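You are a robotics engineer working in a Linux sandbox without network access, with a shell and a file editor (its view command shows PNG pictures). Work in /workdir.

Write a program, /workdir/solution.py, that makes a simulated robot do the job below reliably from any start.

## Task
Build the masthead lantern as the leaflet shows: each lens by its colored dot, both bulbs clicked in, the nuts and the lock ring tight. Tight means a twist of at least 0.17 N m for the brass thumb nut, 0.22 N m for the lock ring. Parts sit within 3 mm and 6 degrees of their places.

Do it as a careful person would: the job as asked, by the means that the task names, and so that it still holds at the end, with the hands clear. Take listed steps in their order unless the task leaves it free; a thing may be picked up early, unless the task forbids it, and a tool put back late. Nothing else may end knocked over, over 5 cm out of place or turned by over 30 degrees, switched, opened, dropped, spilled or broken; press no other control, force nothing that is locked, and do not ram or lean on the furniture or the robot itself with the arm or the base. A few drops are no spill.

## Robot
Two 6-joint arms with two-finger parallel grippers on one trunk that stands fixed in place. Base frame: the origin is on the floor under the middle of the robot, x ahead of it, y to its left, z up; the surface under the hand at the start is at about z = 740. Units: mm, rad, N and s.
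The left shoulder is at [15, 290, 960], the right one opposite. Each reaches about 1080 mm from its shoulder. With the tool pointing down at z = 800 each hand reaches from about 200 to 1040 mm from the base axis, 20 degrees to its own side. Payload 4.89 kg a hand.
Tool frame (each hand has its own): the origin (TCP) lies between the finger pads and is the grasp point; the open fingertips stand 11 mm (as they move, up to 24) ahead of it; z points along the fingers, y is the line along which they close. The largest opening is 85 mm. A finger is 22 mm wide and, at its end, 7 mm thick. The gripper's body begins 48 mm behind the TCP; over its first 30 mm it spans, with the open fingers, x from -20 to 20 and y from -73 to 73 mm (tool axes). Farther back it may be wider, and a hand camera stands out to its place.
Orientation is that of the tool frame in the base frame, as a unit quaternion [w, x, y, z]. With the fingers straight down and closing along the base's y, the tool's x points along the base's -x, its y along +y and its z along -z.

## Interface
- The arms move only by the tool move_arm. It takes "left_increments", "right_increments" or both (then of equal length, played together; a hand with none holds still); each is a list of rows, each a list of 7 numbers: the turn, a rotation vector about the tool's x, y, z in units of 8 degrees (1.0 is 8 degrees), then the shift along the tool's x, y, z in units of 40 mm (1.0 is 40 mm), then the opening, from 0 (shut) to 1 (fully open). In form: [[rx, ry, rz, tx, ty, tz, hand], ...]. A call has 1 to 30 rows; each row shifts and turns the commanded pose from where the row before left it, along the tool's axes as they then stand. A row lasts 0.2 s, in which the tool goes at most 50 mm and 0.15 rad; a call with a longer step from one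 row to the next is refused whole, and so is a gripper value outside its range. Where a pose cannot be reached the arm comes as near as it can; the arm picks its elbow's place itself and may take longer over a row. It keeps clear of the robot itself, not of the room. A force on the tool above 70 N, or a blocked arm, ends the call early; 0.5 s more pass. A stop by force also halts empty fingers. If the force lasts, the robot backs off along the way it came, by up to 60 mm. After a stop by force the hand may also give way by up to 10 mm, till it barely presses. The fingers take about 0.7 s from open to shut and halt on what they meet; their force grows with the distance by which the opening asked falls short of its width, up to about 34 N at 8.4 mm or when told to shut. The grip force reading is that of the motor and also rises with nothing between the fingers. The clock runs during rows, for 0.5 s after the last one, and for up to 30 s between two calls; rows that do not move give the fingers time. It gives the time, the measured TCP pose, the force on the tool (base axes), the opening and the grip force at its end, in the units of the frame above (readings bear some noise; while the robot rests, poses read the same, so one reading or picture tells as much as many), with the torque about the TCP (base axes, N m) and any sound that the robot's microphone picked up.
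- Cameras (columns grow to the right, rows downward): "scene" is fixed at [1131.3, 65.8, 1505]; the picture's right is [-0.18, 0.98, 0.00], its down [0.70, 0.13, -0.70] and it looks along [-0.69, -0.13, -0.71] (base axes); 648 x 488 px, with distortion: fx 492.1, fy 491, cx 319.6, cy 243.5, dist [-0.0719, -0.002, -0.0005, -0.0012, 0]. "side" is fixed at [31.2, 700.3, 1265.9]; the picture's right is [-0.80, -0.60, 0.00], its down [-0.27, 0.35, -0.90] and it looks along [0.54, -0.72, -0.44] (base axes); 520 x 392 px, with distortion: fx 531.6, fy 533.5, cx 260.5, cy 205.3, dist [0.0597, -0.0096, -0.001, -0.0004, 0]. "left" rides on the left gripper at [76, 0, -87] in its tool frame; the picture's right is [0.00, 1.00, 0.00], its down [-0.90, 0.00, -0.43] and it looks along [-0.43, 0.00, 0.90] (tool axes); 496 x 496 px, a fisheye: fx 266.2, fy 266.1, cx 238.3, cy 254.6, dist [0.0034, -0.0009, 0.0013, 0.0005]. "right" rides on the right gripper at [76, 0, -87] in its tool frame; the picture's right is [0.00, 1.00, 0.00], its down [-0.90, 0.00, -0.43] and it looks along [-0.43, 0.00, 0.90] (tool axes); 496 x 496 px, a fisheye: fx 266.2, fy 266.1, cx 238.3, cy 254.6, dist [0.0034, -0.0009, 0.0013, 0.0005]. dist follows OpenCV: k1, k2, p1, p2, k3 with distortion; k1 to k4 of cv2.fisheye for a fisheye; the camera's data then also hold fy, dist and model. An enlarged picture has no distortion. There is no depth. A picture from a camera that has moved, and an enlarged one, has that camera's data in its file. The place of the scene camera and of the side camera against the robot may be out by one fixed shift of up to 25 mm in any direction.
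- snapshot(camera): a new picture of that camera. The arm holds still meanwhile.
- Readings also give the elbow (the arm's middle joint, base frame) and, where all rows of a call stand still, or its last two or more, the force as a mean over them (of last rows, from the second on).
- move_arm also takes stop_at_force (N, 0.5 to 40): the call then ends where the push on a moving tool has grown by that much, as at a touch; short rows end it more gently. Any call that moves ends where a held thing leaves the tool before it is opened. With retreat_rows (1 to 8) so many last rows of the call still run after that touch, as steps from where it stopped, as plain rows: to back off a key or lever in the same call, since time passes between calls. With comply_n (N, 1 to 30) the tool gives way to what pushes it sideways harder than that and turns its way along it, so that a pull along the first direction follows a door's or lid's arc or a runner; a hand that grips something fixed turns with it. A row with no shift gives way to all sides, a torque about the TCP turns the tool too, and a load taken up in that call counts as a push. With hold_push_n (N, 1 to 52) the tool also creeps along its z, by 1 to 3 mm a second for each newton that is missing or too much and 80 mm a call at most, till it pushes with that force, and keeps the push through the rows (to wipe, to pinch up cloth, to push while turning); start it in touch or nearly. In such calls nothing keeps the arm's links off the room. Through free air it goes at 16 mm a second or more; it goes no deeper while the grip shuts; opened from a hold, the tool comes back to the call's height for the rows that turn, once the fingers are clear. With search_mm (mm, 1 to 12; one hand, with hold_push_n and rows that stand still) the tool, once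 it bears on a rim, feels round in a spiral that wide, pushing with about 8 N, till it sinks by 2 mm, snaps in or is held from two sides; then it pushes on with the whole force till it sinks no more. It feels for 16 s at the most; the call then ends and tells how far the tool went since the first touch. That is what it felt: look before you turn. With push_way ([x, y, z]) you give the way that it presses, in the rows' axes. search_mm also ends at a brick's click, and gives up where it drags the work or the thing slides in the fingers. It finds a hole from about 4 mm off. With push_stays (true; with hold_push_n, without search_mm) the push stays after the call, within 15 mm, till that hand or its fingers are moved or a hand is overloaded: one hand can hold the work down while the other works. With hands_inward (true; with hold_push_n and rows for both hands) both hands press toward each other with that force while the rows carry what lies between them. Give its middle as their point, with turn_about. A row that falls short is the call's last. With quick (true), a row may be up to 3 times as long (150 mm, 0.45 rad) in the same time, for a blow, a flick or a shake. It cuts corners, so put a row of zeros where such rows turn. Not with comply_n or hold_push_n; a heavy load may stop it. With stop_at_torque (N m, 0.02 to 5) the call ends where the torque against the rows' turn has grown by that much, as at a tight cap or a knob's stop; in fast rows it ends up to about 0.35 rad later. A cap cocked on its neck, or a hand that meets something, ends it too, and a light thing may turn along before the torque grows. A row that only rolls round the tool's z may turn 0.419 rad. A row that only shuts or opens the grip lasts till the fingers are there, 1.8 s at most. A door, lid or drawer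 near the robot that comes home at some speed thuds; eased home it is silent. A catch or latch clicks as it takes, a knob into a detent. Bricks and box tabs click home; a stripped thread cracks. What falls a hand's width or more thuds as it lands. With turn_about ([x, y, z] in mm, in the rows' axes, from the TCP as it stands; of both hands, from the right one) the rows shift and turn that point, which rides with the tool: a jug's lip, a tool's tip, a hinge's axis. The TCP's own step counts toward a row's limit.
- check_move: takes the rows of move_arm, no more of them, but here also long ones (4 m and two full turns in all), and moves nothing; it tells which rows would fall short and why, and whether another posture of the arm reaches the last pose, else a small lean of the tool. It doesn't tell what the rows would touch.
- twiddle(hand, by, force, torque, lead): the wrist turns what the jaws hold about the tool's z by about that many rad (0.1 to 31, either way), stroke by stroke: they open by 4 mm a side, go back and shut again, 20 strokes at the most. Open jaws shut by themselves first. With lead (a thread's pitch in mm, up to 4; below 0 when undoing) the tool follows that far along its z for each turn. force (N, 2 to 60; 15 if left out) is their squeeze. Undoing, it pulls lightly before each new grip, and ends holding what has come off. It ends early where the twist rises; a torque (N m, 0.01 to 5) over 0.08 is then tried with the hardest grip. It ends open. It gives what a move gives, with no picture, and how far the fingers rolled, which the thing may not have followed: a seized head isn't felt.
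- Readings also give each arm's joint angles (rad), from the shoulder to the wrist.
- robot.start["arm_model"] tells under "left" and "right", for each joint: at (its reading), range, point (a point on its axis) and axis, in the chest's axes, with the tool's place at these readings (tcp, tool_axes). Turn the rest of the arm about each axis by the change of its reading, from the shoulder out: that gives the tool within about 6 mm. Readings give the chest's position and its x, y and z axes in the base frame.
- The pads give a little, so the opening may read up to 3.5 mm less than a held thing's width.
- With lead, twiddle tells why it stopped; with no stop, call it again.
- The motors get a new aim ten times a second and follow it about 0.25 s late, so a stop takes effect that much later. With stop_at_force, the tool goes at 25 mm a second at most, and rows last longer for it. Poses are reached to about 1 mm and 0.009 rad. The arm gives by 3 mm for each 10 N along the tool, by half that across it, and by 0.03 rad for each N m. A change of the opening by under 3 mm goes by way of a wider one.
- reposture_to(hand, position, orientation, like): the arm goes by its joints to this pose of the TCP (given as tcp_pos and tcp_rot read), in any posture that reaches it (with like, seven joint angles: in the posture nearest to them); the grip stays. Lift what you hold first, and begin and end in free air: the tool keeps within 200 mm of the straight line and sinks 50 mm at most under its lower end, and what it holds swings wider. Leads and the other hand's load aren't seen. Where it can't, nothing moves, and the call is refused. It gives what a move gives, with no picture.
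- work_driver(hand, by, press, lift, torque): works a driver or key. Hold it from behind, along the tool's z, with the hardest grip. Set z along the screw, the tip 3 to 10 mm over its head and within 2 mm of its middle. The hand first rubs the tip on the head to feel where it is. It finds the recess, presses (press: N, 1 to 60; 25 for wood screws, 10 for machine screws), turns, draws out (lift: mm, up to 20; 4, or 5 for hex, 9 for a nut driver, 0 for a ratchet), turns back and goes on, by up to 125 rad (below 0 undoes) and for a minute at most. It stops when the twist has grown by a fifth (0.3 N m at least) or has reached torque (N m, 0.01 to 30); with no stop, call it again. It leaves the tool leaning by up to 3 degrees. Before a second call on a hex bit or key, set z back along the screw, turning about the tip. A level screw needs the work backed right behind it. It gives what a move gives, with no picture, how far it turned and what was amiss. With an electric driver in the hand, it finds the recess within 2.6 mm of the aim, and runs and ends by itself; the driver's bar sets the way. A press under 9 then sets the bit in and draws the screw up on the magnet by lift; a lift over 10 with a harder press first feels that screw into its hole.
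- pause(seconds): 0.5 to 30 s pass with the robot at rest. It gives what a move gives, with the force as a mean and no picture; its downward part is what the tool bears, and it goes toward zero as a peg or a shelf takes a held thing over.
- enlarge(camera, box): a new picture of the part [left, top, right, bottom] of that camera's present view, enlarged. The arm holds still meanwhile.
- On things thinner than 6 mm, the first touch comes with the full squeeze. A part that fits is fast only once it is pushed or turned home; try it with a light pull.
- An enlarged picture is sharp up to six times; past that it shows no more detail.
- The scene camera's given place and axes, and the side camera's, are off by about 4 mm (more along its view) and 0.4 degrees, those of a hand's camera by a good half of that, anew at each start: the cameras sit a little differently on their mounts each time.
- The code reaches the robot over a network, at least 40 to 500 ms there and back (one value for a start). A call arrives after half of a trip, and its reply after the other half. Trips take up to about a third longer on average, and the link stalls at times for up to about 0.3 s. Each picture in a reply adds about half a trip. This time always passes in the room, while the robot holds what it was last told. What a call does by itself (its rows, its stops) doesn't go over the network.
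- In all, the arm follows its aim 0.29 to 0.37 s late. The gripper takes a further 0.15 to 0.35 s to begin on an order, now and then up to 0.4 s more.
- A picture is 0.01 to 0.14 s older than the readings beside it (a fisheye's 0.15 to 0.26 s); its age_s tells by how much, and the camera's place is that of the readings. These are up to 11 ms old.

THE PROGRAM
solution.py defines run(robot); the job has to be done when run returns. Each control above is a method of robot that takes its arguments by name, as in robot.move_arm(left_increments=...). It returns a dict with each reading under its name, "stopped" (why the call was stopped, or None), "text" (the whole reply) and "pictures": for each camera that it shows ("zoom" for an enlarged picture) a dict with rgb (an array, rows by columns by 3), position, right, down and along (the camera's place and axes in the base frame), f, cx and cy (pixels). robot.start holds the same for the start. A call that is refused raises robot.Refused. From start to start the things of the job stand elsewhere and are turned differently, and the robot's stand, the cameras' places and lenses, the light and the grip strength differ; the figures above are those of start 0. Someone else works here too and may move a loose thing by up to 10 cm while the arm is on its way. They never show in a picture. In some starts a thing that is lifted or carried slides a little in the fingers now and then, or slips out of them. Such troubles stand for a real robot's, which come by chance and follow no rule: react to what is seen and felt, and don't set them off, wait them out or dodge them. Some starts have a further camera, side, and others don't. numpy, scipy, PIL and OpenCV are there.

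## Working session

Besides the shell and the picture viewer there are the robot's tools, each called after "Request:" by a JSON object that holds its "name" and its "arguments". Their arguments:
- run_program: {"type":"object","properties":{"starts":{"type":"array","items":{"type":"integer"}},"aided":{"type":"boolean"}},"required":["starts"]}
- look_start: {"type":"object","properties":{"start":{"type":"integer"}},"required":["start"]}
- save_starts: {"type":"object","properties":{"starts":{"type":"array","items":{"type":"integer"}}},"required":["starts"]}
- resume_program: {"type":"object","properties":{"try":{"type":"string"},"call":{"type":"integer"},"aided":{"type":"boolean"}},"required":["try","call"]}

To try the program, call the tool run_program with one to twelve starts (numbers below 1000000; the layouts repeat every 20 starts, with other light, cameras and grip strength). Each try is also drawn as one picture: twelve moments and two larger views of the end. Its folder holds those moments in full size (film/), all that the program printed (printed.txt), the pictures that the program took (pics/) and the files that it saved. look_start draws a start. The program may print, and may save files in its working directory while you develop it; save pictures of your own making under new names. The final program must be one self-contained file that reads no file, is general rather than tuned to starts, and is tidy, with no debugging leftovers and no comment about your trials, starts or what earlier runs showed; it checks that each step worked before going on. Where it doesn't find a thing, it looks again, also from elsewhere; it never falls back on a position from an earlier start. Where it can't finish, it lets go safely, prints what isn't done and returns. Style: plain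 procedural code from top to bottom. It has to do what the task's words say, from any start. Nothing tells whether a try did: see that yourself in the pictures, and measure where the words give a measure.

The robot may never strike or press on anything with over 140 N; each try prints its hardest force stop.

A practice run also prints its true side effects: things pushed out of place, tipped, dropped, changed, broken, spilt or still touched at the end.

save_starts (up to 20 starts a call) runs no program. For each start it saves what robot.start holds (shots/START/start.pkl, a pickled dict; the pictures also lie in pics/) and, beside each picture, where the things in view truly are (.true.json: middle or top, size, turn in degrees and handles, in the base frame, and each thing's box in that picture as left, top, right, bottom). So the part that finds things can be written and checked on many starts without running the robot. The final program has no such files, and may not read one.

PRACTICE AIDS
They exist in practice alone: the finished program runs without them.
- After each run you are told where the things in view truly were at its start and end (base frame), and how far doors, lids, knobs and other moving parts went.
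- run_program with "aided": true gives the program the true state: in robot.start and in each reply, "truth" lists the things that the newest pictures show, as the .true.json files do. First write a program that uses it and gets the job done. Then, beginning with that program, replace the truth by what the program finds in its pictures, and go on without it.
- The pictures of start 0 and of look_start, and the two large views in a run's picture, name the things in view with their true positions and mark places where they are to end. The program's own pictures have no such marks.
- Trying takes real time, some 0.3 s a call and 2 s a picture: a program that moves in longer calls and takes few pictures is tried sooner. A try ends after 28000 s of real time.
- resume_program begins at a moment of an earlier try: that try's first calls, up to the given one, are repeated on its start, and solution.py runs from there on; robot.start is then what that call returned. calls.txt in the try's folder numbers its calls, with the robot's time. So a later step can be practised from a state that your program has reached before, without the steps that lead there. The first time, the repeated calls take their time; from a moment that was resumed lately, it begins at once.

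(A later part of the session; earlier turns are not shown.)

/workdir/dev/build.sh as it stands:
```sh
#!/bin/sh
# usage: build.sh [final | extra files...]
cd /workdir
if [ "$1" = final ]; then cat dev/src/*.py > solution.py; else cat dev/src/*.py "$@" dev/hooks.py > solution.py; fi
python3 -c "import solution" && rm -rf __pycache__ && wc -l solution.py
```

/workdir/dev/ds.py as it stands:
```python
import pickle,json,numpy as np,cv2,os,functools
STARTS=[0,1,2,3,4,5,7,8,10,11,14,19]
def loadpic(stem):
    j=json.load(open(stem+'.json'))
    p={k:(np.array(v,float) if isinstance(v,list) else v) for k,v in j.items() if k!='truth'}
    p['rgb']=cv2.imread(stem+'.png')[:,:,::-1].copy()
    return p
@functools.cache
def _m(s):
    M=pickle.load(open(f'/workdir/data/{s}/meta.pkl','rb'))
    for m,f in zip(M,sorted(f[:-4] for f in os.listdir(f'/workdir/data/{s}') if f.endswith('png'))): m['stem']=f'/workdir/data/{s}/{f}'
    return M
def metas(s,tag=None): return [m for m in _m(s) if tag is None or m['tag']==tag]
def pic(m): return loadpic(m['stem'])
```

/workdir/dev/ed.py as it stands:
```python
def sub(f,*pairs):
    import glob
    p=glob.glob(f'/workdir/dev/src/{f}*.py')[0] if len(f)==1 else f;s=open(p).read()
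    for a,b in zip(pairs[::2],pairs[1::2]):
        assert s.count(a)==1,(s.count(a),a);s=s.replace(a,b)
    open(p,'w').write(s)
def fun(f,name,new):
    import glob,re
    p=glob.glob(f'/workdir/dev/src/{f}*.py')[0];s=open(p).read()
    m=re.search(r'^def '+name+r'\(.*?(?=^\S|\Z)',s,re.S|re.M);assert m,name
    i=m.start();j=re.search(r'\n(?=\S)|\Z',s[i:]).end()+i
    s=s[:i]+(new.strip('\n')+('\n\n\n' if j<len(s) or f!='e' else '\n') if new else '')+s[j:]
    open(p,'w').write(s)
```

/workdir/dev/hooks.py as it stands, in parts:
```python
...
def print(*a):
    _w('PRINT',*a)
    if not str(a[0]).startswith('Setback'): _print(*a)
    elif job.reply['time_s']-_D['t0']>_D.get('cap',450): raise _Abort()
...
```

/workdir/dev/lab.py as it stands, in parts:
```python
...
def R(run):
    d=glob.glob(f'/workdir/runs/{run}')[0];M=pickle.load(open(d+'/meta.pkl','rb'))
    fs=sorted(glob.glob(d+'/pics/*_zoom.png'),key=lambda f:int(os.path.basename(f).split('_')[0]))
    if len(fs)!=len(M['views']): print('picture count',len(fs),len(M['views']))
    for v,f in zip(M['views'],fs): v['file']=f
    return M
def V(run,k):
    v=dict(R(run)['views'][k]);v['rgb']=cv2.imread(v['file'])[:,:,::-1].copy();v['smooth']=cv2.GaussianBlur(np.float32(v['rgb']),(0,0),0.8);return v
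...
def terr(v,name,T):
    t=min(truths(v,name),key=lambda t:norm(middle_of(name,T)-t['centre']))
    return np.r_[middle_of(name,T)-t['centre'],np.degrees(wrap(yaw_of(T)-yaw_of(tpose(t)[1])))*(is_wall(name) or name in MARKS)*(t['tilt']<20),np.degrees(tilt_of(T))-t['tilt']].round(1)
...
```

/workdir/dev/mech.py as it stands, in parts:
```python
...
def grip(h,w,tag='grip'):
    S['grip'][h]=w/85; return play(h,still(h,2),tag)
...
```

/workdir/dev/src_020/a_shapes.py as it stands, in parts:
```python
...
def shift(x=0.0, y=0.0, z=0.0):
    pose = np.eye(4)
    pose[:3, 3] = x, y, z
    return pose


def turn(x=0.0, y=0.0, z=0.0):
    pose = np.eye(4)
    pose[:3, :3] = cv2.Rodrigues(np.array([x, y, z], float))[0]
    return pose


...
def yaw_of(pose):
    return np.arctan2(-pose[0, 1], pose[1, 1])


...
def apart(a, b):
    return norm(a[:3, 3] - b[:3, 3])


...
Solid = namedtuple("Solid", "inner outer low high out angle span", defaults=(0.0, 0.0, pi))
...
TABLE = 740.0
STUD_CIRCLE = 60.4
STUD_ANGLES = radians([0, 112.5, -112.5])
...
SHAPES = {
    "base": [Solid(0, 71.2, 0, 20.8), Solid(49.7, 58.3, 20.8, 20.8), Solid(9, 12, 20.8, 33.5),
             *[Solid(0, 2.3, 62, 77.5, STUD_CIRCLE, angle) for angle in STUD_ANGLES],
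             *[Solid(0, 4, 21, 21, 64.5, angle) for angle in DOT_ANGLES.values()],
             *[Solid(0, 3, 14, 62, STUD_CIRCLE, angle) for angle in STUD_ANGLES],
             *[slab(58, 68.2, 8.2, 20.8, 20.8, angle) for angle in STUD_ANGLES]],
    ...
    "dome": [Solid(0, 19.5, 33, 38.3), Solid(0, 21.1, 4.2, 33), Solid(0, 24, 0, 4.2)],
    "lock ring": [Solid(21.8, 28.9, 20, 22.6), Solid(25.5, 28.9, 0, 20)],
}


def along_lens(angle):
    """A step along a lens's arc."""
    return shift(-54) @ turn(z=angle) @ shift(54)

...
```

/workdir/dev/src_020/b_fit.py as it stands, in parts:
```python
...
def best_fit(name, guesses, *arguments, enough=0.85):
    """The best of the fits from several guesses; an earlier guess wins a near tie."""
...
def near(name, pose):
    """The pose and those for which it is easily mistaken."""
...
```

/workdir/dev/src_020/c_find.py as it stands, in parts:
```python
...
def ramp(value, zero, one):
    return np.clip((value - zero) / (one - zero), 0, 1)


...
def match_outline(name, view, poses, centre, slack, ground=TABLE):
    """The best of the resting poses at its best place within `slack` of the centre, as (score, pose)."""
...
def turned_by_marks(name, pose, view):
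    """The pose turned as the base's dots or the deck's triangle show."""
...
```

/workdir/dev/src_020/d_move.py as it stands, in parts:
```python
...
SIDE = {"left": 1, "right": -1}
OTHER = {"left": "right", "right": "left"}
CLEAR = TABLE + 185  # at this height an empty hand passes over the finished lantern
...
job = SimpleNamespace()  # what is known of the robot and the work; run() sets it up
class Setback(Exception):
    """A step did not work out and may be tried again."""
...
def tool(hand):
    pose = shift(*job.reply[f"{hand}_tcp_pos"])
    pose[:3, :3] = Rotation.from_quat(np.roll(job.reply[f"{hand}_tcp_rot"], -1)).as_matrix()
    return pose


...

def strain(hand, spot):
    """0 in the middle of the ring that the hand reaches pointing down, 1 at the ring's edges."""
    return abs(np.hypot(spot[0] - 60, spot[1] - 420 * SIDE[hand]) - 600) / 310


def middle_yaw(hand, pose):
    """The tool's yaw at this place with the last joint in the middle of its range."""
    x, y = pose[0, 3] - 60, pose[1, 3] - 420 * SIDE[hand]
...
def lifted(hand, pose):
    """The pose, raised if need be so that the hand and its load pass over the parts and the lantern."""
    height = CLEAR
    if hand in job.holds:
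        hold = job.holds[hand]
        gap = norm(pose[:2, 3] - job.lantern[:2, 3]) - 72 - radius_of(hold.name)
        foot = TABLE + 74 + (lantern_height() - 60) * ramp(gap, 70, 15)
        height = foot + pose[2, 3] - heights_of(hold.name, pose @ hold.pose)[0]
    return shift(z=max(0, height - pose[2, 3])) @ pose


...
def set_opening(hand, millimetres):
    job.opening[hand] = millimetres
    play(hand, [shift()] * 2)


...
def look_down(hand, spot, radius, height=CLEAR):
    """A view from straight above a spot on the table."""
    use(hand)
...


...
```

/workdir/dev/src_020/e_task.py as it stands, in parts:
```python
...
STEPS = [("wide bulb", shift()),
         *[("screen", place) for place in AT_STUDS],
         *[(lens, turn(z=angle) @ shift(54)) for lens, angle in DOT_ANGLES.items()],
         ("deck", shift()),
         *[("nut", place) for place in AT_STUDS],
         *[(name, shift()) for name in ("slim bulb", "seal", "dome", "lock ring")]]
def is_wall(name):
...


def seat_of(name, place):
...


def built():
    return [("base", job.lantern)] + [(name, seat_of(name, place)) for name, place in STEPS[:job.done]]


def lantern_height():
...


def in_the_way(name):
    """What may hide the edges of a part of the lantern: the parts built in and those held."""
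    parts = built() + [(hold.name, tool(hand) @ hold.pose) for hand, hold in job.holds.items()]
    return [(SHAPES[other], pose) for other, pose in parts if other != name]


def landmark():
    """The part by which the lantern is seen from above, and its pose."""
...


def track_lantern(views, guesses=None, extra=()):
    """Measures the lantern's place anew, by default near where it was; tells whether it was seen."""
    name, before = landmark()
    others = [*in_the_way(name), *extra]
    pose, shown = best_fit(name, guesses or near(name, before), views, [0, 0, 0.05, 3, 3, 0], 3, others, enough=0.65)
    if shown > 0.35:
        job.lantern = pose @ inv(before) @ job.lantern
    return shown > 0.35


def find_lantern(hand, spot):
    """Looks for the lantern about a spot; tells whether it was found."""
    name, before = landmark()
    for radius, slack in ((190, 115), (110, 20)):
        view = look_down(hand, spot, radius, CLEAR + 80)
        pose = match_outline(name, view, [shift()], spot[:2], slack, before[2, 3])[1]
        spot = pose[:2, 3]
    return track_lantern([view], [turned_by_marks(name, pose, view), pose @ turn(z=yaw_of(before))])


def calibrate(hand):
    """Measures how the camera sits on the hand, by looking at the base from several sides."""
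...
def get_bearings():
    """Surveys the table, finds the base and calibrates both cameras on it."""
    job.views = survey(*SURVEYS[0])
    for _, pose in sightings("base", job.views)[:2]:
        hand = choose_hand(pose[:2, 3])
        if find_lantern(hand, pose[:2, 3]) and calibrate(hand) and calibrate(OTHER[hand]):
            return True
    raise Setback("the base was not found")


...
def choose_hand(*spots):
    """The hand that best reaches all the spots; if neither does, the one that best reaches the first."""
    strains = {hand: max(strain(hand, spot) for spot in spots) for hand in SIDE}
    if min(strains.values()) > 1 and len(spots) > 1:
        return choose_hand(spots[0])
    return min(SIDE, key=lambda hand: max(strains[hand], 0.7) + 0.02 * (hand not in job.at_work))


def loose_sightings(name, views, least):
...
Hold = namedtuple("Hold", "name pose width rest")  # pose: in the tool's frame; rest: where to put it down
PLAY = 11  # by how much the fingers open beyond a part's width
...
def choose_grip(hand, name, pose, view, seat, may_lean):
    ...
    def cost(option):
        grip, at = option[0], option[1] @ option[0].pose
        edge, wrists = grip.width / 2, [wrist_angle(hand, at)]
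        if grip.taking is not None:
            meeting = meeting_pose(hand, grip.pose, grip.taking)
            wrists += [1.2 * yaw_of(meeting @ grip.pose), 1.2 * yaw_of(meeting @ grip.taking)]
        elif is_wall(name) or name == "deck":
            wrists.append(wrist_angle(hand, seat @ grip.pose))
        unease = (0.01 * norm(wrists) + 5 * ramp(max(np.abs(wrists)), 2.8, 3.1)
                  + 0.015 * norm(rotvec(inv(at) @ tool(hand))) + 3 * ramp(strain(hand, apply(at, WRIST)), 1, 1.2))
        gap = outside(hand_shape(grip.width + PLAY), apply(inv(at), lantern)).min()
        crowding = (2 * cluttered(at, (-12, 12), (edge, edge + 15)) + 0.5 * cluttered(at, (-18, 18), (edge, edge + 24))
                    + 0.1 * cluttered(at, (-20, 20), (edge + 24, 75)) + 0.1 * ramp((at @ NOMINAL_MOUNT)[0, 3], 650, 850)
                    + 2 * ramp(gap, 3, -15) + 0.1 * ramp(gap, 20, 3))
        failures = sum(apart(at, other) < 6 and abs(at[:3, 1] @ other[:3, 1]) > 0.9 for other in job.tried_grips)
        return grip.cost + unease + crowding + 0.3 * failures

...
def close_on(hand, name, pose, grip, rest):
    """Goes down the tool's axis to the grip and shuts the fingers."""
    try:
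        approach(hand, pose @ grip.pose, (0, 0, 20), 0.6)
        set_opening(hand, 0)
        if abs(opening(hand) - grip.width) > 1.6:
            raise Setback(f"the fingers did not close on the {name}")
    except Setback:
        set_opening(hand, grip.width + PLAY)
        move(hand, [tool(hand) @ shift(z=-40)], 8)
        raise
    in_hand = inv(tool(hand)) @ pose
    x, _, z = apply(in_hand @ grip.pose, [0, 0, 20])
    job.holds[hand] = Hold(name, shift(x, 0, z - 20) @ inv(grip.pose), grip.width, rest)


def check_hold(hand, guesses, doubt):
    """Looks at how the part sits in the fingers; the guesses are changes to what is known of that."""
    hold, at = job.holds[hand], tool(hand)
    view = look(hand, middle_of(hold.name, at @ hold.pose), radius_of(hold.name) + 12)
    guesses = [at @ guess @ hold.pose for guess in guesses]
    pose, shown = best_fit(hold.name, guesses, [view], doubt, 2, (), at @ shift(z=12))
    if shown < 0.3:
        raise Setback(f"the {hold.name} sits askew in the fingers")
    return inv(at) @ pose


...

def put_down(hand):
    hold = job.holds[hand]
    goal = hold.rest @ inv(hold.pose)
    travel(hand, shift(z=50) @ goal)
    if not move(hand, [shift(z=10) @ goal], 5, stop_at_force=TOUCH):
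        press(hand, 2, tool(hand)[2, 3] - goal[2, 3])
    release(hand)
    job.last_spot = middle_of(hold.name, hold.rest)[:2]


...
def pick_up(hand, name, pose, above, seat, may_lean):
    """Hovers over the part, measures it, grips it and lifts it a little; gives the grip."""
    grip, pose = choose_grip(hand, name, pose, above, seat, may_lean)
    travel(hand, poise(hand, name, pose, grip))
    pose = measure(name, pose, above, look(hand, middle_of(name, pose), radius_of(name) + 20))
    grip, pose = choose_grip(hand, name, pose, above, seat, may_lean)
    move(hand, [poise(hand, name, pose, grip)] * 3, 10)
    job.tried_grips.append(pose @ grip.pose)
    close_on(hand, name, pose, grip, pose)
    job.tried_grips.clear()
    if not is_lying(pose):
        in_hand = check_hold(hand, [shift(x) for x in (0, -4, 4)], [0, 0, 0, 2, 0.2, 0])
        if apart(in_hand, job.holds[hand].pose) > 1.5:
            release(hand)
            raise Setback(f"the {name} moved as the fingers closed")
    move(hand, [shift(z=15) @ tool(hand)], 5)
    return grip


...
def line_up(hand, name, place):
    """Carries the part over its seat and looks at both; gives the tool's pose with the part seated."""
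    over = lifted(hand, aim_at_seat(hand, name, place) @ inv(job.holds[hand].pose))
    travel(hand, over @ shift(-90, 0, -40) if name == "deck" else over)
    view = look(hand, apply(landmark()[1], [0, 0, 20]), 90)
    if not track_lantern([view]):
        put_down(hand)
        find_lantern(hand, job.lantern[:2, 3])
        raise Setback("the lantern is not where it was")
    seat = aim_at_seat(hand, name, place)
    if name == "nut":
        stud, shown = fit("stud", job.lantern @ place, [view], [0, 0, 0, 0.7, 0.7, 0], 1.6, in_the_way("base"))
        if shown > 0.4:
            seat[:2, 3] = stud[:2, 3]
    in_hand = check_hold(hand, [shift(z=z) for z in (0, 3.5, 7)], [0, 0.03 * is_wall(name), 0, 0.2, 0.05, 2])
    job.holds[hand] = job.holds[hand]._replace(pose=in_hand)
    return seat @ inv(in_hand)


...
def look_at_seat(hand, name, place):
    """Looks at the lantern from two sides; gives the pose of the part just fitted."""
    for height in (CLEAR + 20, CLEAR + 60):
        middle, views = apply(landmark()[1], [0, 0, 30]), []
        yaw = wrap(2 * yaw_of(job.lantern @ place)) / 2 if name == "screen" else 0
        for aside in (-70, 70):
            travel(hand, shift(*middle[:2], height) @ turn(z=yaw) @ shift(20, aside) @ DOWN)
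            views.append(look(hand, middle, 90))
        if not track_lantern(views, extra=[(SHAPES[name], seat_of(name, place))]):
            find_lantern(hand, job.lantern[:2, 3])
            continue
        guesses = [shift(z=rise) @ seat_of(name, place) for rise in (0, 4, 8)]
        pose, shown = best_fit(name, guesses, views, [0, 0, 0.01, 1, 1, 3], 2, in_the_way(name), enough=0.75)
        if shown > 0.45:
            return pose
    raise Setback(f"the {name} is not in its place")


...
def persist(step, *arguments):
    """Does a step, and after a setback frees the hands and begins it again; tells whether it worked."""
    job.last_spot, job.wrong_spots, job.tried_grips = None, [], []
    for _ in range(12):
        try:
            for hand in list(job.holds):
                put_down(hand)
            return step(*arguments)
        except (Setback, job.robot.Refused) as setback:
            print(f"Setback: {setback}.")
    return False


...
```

```bash
cd /workdir; ./py - <<'P'
from ed import *
sub('a','''    "lock ring": [Solid(21.8, 28.9, 20, 22.6), Solid(25.5, 28.9, 0, 20)],
}
''','''    "lock ring": [Solid(21.8, 28.9, 20, 22.6), Solid(25.5, 28.9, 0, 20)],
}

# What shows how the lantern is turned: its studs, dots and pockets, with so many nuts on the studs.
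NUTS = [Solid(3.85, 11.2, 67.5, 83.5, STUD_CIRCLE, angle) for angle in STUD_ANGLES]
SHAPES |= {("details", nuts): SHAPES["base"][3:] + NUTS[:nuts] for nuts in range(4)}
''')
fun('d','strain','''
def strain(hand, spot):
    """0 amid the ring that the hand reaches pointing down; 1 at its edges and by the other arm's shoulder."""
    own = np.hypot(spot[0] - 60, spot[1] - 420 * SIDE[hand])
    other = np.hypot(spot[0] - 160, spot[1] + 325 * SIDE[hand])
    return np.maximum(abs(own - 600), 490 - other) / 310
''')
sub('d','foot = TABLE + 74 + (lantern_height() - 60) * ramp(gap, 70, 15)','foot = TABLE + 76 + (lantern_height() - 52) * ramp(gap, 70, 15)')
sub('e','''def built():
    return [("base", job.lantern)] + [(name, seat_of(name, place)) for name, place in STEPS[:job.done]]
''','''def built(newly=0):
    """The parts built in and their poses, with or without the one newly fitted."""
    return [("base", job.lantern)] + [(name, seat_of(name, place)) for name, place in STEPS[:job.done + newly]]
''')
fun('e','in_the_way','''
def in_the_way(*but, newly=0):
    """What may hide the edges of a part of the lantern: the parts built in and those held."""
    parts = built(newly) + [(hold.name, tool(hand) @ hold.pose) for hand, hold in job.holds.items()]
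    return [(SHAPES[name], pose) for name, pose in parts if name not in but]
''')
fun('e','track_lantern','''
def track_lantern(views, guess=None, newly=0):
    """Measures the lantern's place and then its turn, by default near where it was; tells whether it was seen."""
    name, before = landmark()
    guesses = near(name, before if guess is None else guess)
    pose, shown = best_fit(name, guesses, views, [0, 0, 0, 3, 3, 0], 3, in_the_way(name, newly=newly), enough=0.65)
    lantern = pose @ inv(before) @ job.lantern
    details = "details", sum(part == "nut" for part, _ in built(newly))
    guesses = [lantern @ turn(z=0.05 * step) for step in sorted(range(-63, 63), key=abs)]
    others = in_the_way("base", "nut", newly=newly)
    turned, sure = best_fit(details, guesses, views, [0, 0, 0.03, 0.1, 0.1, 0], 2, others, lantern, enough=0.42)
    if shown > 0.35:
        job.lantern = turned if sure > 0.33 else lantern
    return shown > 0.35
''')
sub('e','return track_lantern([view], [turned_by_marks(name, pose, view), pose @ turn(z=yaw_of(before))])','return track_lantern([view], turned_by_marks(name, pose, view))',
 'track_lantern(views, extra=[(SHAPES[name], seat_of(name, place))])','track_lantern(views, newly=1)')
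P
cat > tmp/m8.py <<'P'
from lab import *
import collections,time,lab
rng=np.random.default_rng(1)
rows=[];log=[]
_b=lab.best_fit
def bf(*a,**k):
    r=_b(*a,**k);log.append(r[1]);return r
lab.best_fit=bf
for d in sorted(glob.glob('runs/020*'))[int(sys.argv[1])::2]:
    run=os.path.basename(d);M=R(run)
    F=[f for f in M['fits'] if f['by'].endswith('track_lantern')]
    seen={}
    for f in F:
        k=tuple(f['views'])
        if k not in seen or f['q']>seen[k]['q']+0.03: seen[k]=f
    for ks,f in seen.items():
        vs=[V(run,k) for k in ks];v=vs[0];by=f['by'].split('/')[0]
        L=f['pose']@shift(z=TABLE-f['pose'][2,3]);e0=terr(v,'base',L)
        job.done=v['done'];job.holds={h:Hold(*x) for h,x in v['holds'].items()};lab.tool=lambda h:v['tool']
        job.lantern=L@shift(*rng.uniform(-2.5,2.5,2))@turn(z=rng.uniform(-.15,.15))
        t=time.time();log.clear();ok=track_lantern(vs,newly=int(by=='look_at_seat'))
        place=STEPS[job.done][1]
        rows.append((run[-2:],ks,v['done'],by,e0,terr(v,'base',job.lantern),apart(L@place,job.lantern@place),*log,time.time()-t))
pickle.dump(rows,open(f'tmp/m8_{sys.argv[1]}.pkl','wb'))
P
cat > tmp/m8s.py <<'P'
import pickle,collections,numpy as np
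np.set_printoptions(precision=2,suppress=True)
rows=pickle.load(open('tmp/m8_0.pkl','rb'))+pickle.load(open('tmp/m8_1.pkl','rb'))
G=collections.defaultdict(list)
for r in rows: G[r[2],r[3]].append(r)
for k in sorted(G):
    g=G[k];E=np.array([r[5] for r in g])[:,[0,1,3]];E0=np.array([r[4] for r in g])[:,[0,1,3]]
    print(k,len(g),'max',abs(E).max(0),'old',abs(E0).max(0),'seat diff med %.2f'%np.median([r[6] for r in g]),'q %.2f sure %.2f'%(min(r[7] for r in g),min(r[8] for r in g)),'t %.1f'%max(r[9] for r in g))
for r in rows:
    if abs(r[5][3])>1.2 or abs(r[5][:2]).max()>1.5: print(*r)
P
./py tmp/m8.py 0 & ./py tmp/m8.py 1; wait; ./py tmp/m8s.py
```

```text
(0, 'find_lantern') 13 max [1.8 2.8 6.2] old [1.7 2.8 1.5] seat diff med 0.04 q 0.33 sure 0.42 t 3.3
(0, 'line_up') 12 max [1.3 0.7 0.4] old [1.2 0.7 0.4] seat diff med 0.03 q 0.52 sure 0.48 t 0.6
(0, 'look_at_seat') 12 max [0.7 0.9 0.4] old [0.7 0.9 0.5] seat diff med 0.03 q 0.45 sure 0.52 t 1.2
(1, 'line_up') 13 max [0.6 1.  0.5] old [0.6 1.  0.5] seat diff med 0.06 q 0.49 sure 0.59 t 0.5
(1, 'look_at_seat') 12 max [0.5 0.8 0.5] old [0.6 0.9 0.5] seat diff med 0.05 q 0.50 sure 0.52 t 1.2
(2, 'line_up') 23 max [0.9 0.9 0.5] old [0.9 1.1 5.8] seat diff med 0.11 q 0.51 sure 0.58 t 0.6
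(2, 'look_at_seat') 11 max [0.8 0.7 0.5] old [0.8 0.7 0.5] seat diff med 0.06 q 0.51 sure 0.52 t 1.2
(3, 'line_up') 11 max [0.8 0.8 0.5] old [0.8 0.7 0.5] seat diff med 0.03 q 0.52 sure 0.59 t 0.6
(3, 'look_at_seat') 11 max [0.8 0.5 0.5] old [0.8 0.6 0.5] seat diff med 0.10 q 0.53 sure 0.53 t 1.0
(4, 'line_up') 11 max [0.8 0.6 0.5] old [0.7 0.6 0.5] seat diff med 0.06 q 0.53 sure 0.51 t 0.6
(4, 'look_at_seat') 11 max [0.6 0.6 0.5] old [0.5 0.6 0.5] seat diff med 0.06 q 0.52 sure 0.54 t 1.1
(5, 'line_up') 11 max [0.5 0.7 0.6] old [0.5 0.7 0.6] seat diff med 0.05 q 0.48 sure 0.51 t 0.5
(5, 'look_at_seat') 11 max [0.7 0.6 0.5] old [0.6 0.6 0.5] seat diff med 0.07 q 0.49 sure 0.47 t 1.1
(6, 'line_up') 10 max [0.7 0.8 0.6] old [0.6 0.8 0.6] seat diff med 0.05 q 0.42 sure 0.43 t 0.6
(6, 'look_at_seat') 10 max [0.5 0.5 0.4] old [0.5 0.5 0.4] seat diff med 0.08 q 0.42 sure 0.46 t 1.2
(7, 'line_up') 11 max [0.4 0.7 0.8] old [0.4 0.7 0.4] seat diff med 0.09 q 0.38 sure 0.40 t 3.8
(7, 'look_at_seat') 10 max [0.9 0.9 0.6] old [0.6 1.  0.5] seat diff med 0.08 q 0.39 sure 0.42 t 6.8
(8, 'line_up') 10 max [0.7 0.7 0.7] old [0.8 0.8 2.4] seat diff med 0.80 q 0.65 sure 0.48 t 0.4
(8, 'look_at_seat') 10 max [1.2 1.  0.6] old [1.2 1.1 1.7] seat diff med 0.38 q 0.67 sure 0.49 t 0.4
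(9, 'line_up') 10 max [1.1 1.  0.7] old [1.  1.1 2. ] seat diff med 0.88 q 0.67 sure 0.48 t 0.1
(9, 'look_at_seat') 10 max [1.  0.6 0.5] old [1.5 0.6 2.1] seat diff med 0.53 q 0.69 sure 0.56 t 0.4
(10, 'line_up') 10 max [1.4 0.6 0.7] old [1.5 0.8 2.5] seat diff med 1.49 q 0.61 sure 0.39 t 4.1
(10, 'look_at_seat') 10 max [0.8 0.9 0.6] old [1.  0.9 2.4] seat diff med 1.46 q 0.67 sure 0.49 t 0.5
(11, 'line_up') 10 max [1.  0.7 0.5] old [1.3 1.1 2.4] seat diff med 0.31 q 0.77 sure 0.50 t 0.2
(11, 'look_at_seat') 10 max [0.6 0.6 0.5] old [1.1 1.2 2.6] seat diff med 0.43 q 0.70 sure 0.57 t 0.4
(12, 'line_up') 10 max [0.9 1.  0.7] old [1.2 1.  2.7] seat diff med 0.30 q 0.71 sure 0.48 t 0.2
(12, 'look_at_seat') 10 max [1.1 0.8 0.5] old [1.3 1.1 3.2] seat diff med 0.41 q 0.72 sure 0.57 t 0.6
(13, 'line_up') 10 max [1.1 0.6 0.9] old [1.1 0.8 3.2] seat diff med 0.28 q 0.69 sure 0.42 t 0.3
(13, 'look_at_seat') 10 max [0.7 0.8 0.6] old [1.1 0.9 4.6] seat diff med 0.40 q 0.77 sure 0.56 t 0.5
(14, 'line_up') 10 max [1.  0.7 0.6] old [1.3 1.1 4.6] seat diff med 0.32 q 0.70 sure 0.51 t 0.3
(14, 'look_at_seat') 10 max [0.9 1.  0.5] old [1.5 1.1 7.9] seat diff med 0.43 q 0.78 sure 0.51 t 0.7
40 (9,) 0 find_lantern [ 1.7 -1.3 -0.3  0.1  0. ] [ 1.8 -1.7 -0.2  0.1  0. ] 0.34813633861350807 0.35368811203473466 0.45191060416588713 0.5530238151550293
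49 (9,) 0 find_lantern [-0.5  2.8 -0.2  0.4  0. ] [-0.5  2.8 -0.3  0.4  0. ] 0.018235353154888577 0.4427929589519309 0.5555316970377591 0.46297788619995117
56 (9,) 0 find_lantern [ 1.   1.8 -0.2  1.5  0. ] [-0.4  0.9 -0.2  2.2  0. ] 1.6520958948464914 0.3307898101496622 0.41909281966953116 3.3499293327331543
44 (9,) 0 find_lantern [ 0.1 -2.  -0.3  0.3  0. ] [ 0.2 -2.1 -0.2  0.3  0. ] 0.12894492086673778 0.3588749316289473 0.5577203407825715 0.5524208545684814
48 (9,) 0 find_lantern [ 1.  -2.4 -0.3 -0.5  0. ] [ 1.  -2.4 -0.3 -0.5  0. ] 0.029503890297484042 0.5293042037945088 0.6491111604811428 0.3630845546722412
52 (9,) 0 find_lantern [-1.3  2.8 -0.2  0.2  0. ] [-1.3  2.8 -0.3  0.2  0. ] 0.037841777128273295 0.5362236617480188 0.5922317618449393 0.41493749618530273
55 (9,) 0 find_lantern [ 1.6  1.4 -0.3  0.2  0. ] [-0.5 -0.4 -0.2  6.2  0. ] 2.764059414122076 0.3458420860379338 0.42684136242438975 0.4400928020477295
57 (9,) 0 find_lantern [ 1.7 -2.  -0.3  0.5  0. ] [ 1.8 -2.  -0.3  0.5  0. ] 0.023383574981894393 0.5565564974224759 0.6105085128191589 0.4609954357147217
```

```bash
cd /workdir; ./py - <<'P'
from ed import *
sub('a','''# What shows how the lantern is turned: its studs, dots and pockets, with so many nuts on the studs.
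NUTS = [Solid(3.85, 11.2, 67.5, 83.5, STUD_CIRCLE, angle) for angle in STUD_ANGLES]
''','''# The lantern's rims show where it stands; its studs, dots, pockets and nuts show how it is turned.
NUTS = [Solid(3.85, 11.2, 67.5, 83.5, STUD_CIRCLE, angle) for angle in STUD_ANGLES]
SHAPES |= {("rims", name): SHAPES[name][:3] for name in ("base", "deck")}
''')
fun('e','track_lantern','''
def track_lantern(views, guess=None, newly=0):
    """Measures the lantern's place and then its turn, by default near where it was; tells whether it was seen."""
    name, before = landmark()
    guesses, others = near(name, before if guess is None else guess), in_the_way(name, newly=newly)
    pose, shown = best_fit(("rims", name), guesses, views, [0, 0, 0, 3, 3, 0], 3, others, enough=0.65)
    if shown < 0.42:
        return False
    lantern = pose @ inv(before) @ job.lantern
    details = "details", sum(part == "nut" for part, _ in built(newly))
    guesses = [lantern @ turn(z=0.05 * step) for step in sorted(range(-16, 17), key=abs)]
    others = in_the_way("base", "nut", newly=newly)
    turned, shown = best_fit(details, guesses, views, [0, 0, 0.03, 0.1, 0.1, 0], 2, others, lantern, enough=0.5)
    job.lantern = turned if shown > 0.33 else lantern
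    return True
''')
fun('e','find_lantern','''
def find_lantern(hand, spot):
    """Looks for the lantern about a spot; gives views of it and the rough pose of its landmark."""
    name, before = landmark()
    for radius, slack in ((190, 115), (110, 20)):
        view = look_down(hand, spot, radius, CLEAR + 80)
        pose = match_outline(name, view, [shift()], spot[:2], slack, before[2, 3])[1]
        spot = pose[:2, 3]
    return [view], turned_by_marks(name, pose, view)
''')
sub('e','''        if find_lantern(hand, pose[:2, 3]) and calibrate(hand) and calibrate(OTHER[hand]):''','''        _, job.lantern = find_lantern(hand, pose[:2, 3])
        if calibrate(hand) and calibrate(OTHER[hand]):''',
'''        put_down(hand)
        find_lantern(hand, job.lantern[:2, 3])''','''        put_down(hand)
        track_lantern(*find_lantern(hand, job.lantern[:2, 3]))''',
'''            find_lantern(hand, job.lantern[:2, 3])
            continue''','''            track_lantern(*find_lantern(hand, job.lantern[:2, 3]), newly=1)
            continue''')
P
./py tmp/m8.py 0 & ./py tmp/m8.py 1; wait; ./py tmp/m8s.py | cut -c1-200 | sed -E 's/old \[[^]]*\]//'
sed -e 's/job.lantern=L@shift(\*rng.uniform(-2.5,2.5,2))/job.lantern=L@turn(z=(aa:=rng.uniform(0,6.3)))@shift(rng.uniform(9,25))@turn(z=-aa)/' tmp/m8.py > tmp/m9.py; ./py tmp/m9.py 0 & ./py tmp/m9.py 1; wait; ./py - <<'P'
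import pickle,numpy as np
rows=pickle.load(open('tmp/m8_0.pkl','rb'))+pickle.load(open('tmp/m8_1.pkl','rb'))
print(sorted([(round(r[7],2),r[2],r[3]) for r in rows if abs(r[5][:2]).max()>3])[-12:])
P
```

```text
(0, 'find_lantern') 13 max [1.9 2.8 0.5]  seat diff med 0.04 q 0.45 sure 0.42 t 1.1
(0, 'line_up') 12 max [1.3 0.7 0.4]  seat diff med 0.03 q 0.69 sure 0.48 t 0.9
(0, 'look_at_seat') 12 max [0.7 0.9 0.4]  seat diff med 0.04 q 0.65 sure 0.52 t 0.8
(1, 'line_up') 13 max [0.6 1.  0.5]  seat diff med 0.05 q 0.54 sure 0.59 t 0.3
(1, 'look_at_seat') 12 max [0.5 0.8 0.5]  seat diff med 0.05 q 0.68 sure 0.52 t 0.3
(2, 'line_up') 23 max [0.9 0.9 0.5]  seat diff med 0.11 q 0.66 sure 0.58 t 0.2
(2, 'look_at_seat') 11 max [0.8 0.7 0.5]  seat diff med 0.06 q 0.70 sure 0.52 t 0.4
(3, 'line_up') 11 max [0.8 0.8 0.5]  seat diff med 0.04 q 0.64 sure 0.59 t 0.4
(3, 'look_at_seat') 11 max [0.8 0.5 0.5]  seat diff med 0.10 q 0.70 sure 0.49 t 2.2
(4, 'line_up') 11 max [0.8 0.5 0.5]  seat diff med 0.06 q 0.66 sure 0.54 t 0.2
(4, 'look_at_seat') 11 max [0.6 0.6 0.5]  seat diff med 0.05 q 0.68 sure 0.54 t 0.3
(5, 'line_up') 11 max [0.5 0.8 0.6]  seat diff med 0.05 q 0.63 sure 0.51 t 0.4
(5, 'look_at_seat') 11 max [0.7 0.6 0.5]  seat diff med 0.07 q 0.68 sure 0.47 t 2.2
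(6, 'line_up') 10 max [0.7 0.7 0.6]  seat diff med 0.06 q 0.55 sure 0.41 t 1.4
(6, 'look_at_seat') 10 max [0.5 0.5 0.4]  seat diff med 0.08 q 0.64 sure 0.46 t 2.6
(7, 'line_up') 11 max [0.5 0.7 0.8]  seat diff med 0.08 q 0.51 sure 0.39 t 1.3
(7, 'look_at_seat') 10 max [0.6 0.9 0.6]  seat diff med 0.07 q 0.66 sure 0.58 t 0.6
(8, 'line_up') 10 max [0.7 0.7 0.7]  seat diff med 0.81 q 0.69 sure 0.48 t 1.0
(8, 'look_at_seat') 10 max [1.2 1.  0.6]  seat diff med 0.38 q 0.68 sure 0.49 t 2.1
(9, 'line_up') 10 max [1.1 1.  0.7]  seat diff med 0.89 q 0.70 sure 0.48 t 1.0
(9, 'look_at_seat') 10 max [1.  0.6 0.5]  seat diff med 0.53 q 0.70 sure 0.56 t 0.4
(10, 'line_up') 10 max [1.4 0.6 0.7]  seat diff med 1.49 q 0.64 sure 0.39 t 1.2
(10, 'look_at_seat') 10 max [0.7 0.8 0.6]  seat diff med 1.46 q 0.67 sure 0.57 t 0.6
(11, 'line_up') 10 max [1.  0.7 0.5]  seat diff med 0.31 q 0.77 sure 0.50 t 1.3
(11, 'look_at_seat') 10 max [0.6 0.6 0.5]  seat diff med 0.43 q 0.70 sure 0.57 t 0.4
(12, 'line_up') 10 max [0.9 1.  0.7]  seat diff med 0.30 q 0.71 sure 0.48 t 1.4
(12, 'look_at_seat') 10 max [1.1 0.8 0.5]  seat diff med 0.41 q 0.72 sure 0.57 t 0.7
(13, 'line_up') 10 max [0.8 0.6 0.6]  seat diff med 0.31 q 0.69 sure 0.53 t 0.3
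(13, 'look_at_seat') 10 max [0.7 0.8 0.6]  seat diff med 0.40 q 0.77 sure 0.56 t 0.5
(14, 'line_up') 10 max [1.  0.7 0.6]  seat diff med 0.32 q 0.70 sure 0.51 t 0.4
(14, 'look_at_seat') 10 max [0.9 1.  0.5]  seat diff med 0.43 q 0.78 sure 0.51 t 0.7
40 (9,) 0 find_lantern [ 1.7 -1.3 -0.3  0.1  0. ] [ 1.8 -1.7 -0.2  0.1  0. ] 0.3257053020901765 0.5054892353410347 0.4530233317672305 1.1273910999298096
49 (9,) 0 find_lantern [-0.5  2.8 -0.2  0.4  0. ] [-0.5  2.8 -0.3  0.5  0. ] 0.014639955573080642 0.657711948068235 0.5546258993500596 0.12799668312072754
44 (9,) 0 find_lantern [ 0.1 -2.  -0.3  0.3  0. ] [ 0.2 -2.1 -0.2  0.3  0. ] 0.13519464526228145 0.5087215790539121 0.5609122213772024 0.36647891998291016
48 (9,) 0 find_lantern [ 1.  -2.4 -0.3 -0.5  0. ] [ 1.  -2.4 -0.3 -0.5  0. ] 0.02852338776895731 0.7865339746185271 0.6492797434652963 0.048979997634887695
52 (9,) 0 find_lantern [-1.3  2.8 -0.2  0.2  0. ] [-1.3  2.8 -0.3  0.2  0. ] 0.038530116493626525 0.8475362428869002 0.5919401813527252 0.11982917785644531
55 (9,) 0 find_lantern [ 1.6  1.4 -0.3  0.2  0. ] [ 1.9  1.3 -0.2  0.2  0. ] 0.2869683085746261 0.4934174245823663 0.42725256517229365 1.0275609493255615
57 (9,) 0 find_lantern [ 1.7 -2.  -0.3  0.5  0. ] [ 1.8 -2.  -0.3  0.5  0. ] 0.024512343739726116 0.880439108081042 0.6101627821520443 0.1627943515777588
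[(0.29, 6, 'line_up'), (0.29, 7, 'look_at_seat'), (0.29, 7, 'look_at_seat'), (0.3, 7, 'look_at_seat'), (0.31, 7, 'look_at_seat'), (0.32, 2, 'line_up'), (0.33, 7, 'look_at_seat'), (0.33, 14, 'look_at_seat'), (0.35, 7, 'look_at_seat'), (0.35, 7, 'look_at_seat'), (0.37, 7, 'look_at_seat'), (0.52, 7, 'look_at_seat')]
```

```bash
cd /workdir; ./py - <<'P'
from ed import *
sub('e','''    if shown < 0.3:
        raise Setback(f"the {hold.name} sits askew in the fingers")''','''    if shown < (0.55 if is_wall(hold.name) else 0.4):
        raise Setback(f"the {hold.name} sits askew in the fingers")''',
'''    in_hand = check_hold(hand, [shift(z=z) for z in (0, 3.5, 7)], [0, 0.03 * is_wall(name), 0, 0.2, 0.05, 2])
    job.holds[hand] = job.holds[hand]._replace(pose=in_hand)
''','''    doubt = [0.005, 0.03, 0.01, 0.2, 0.3, 2] if is_wall(name) else [0, 0, 0, 0.2, 0.05, 2]
    hold, in_hand = job.holds[hand], check_hold(hand, [shift(z=z) for z in (0, 3, 6, -3, -6, 9, 12, 15, 18)], doubt)
    job.holds[hand] = hold._replace(pose=in_hand)
    if apart(in_hand, hold.pose) > 10:
        raise Setback(f"the {name} has slid in the fingers")
''',
'''    return min(SIDE, key=lambda hand: max(strains[hand], 0.7) + 0.02 * (hand not in job.at_work))
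''','''    return min(SIDE, key=lambda hand: max(strains[hand], 0.7) + 0.02 * (hand not in job.at_work)
               + 0.06 * len(job.failed_grips[hand]))
''',
'''        failures = sum(apart(at, other) < 6 and abs(at[:3, 1] @ other[:3, 1]) > 0.9 for other in job.tried_grips)
''','''        failures = sum(apart(at, old) < 6 and abs(at[:3, 1] @ old[:3, 1]) > 0.9 for old in job.failed_grips[hand])
''',
'''    job.tried_grips.append(pose @ grip.pose)
    close_on(hand, name, pose, grip, pose)
    job.tried_grips.clear()
''','''    close_on(hand, name, pose, grip, pose)
''',
'''    except Setback:
        set_opening(hand, grip.width + PLAY)
''','''    except Setback:
        job.failed_grips[hand].append(pose @ grip.pose)
        set_opening(hand, grip.width + PLAY)
''',
'job.last_spot, job.wrong_spots, job.tried_grips = None, [], []','job.last_spot, job.wrong_spots, job.failed_grips = None, [], {hand: [] for hand in SIDE}')
P
grep -n "tried_grips" dev/src/*.py
dev/build.sh
```

```text
1324 solution.py
```

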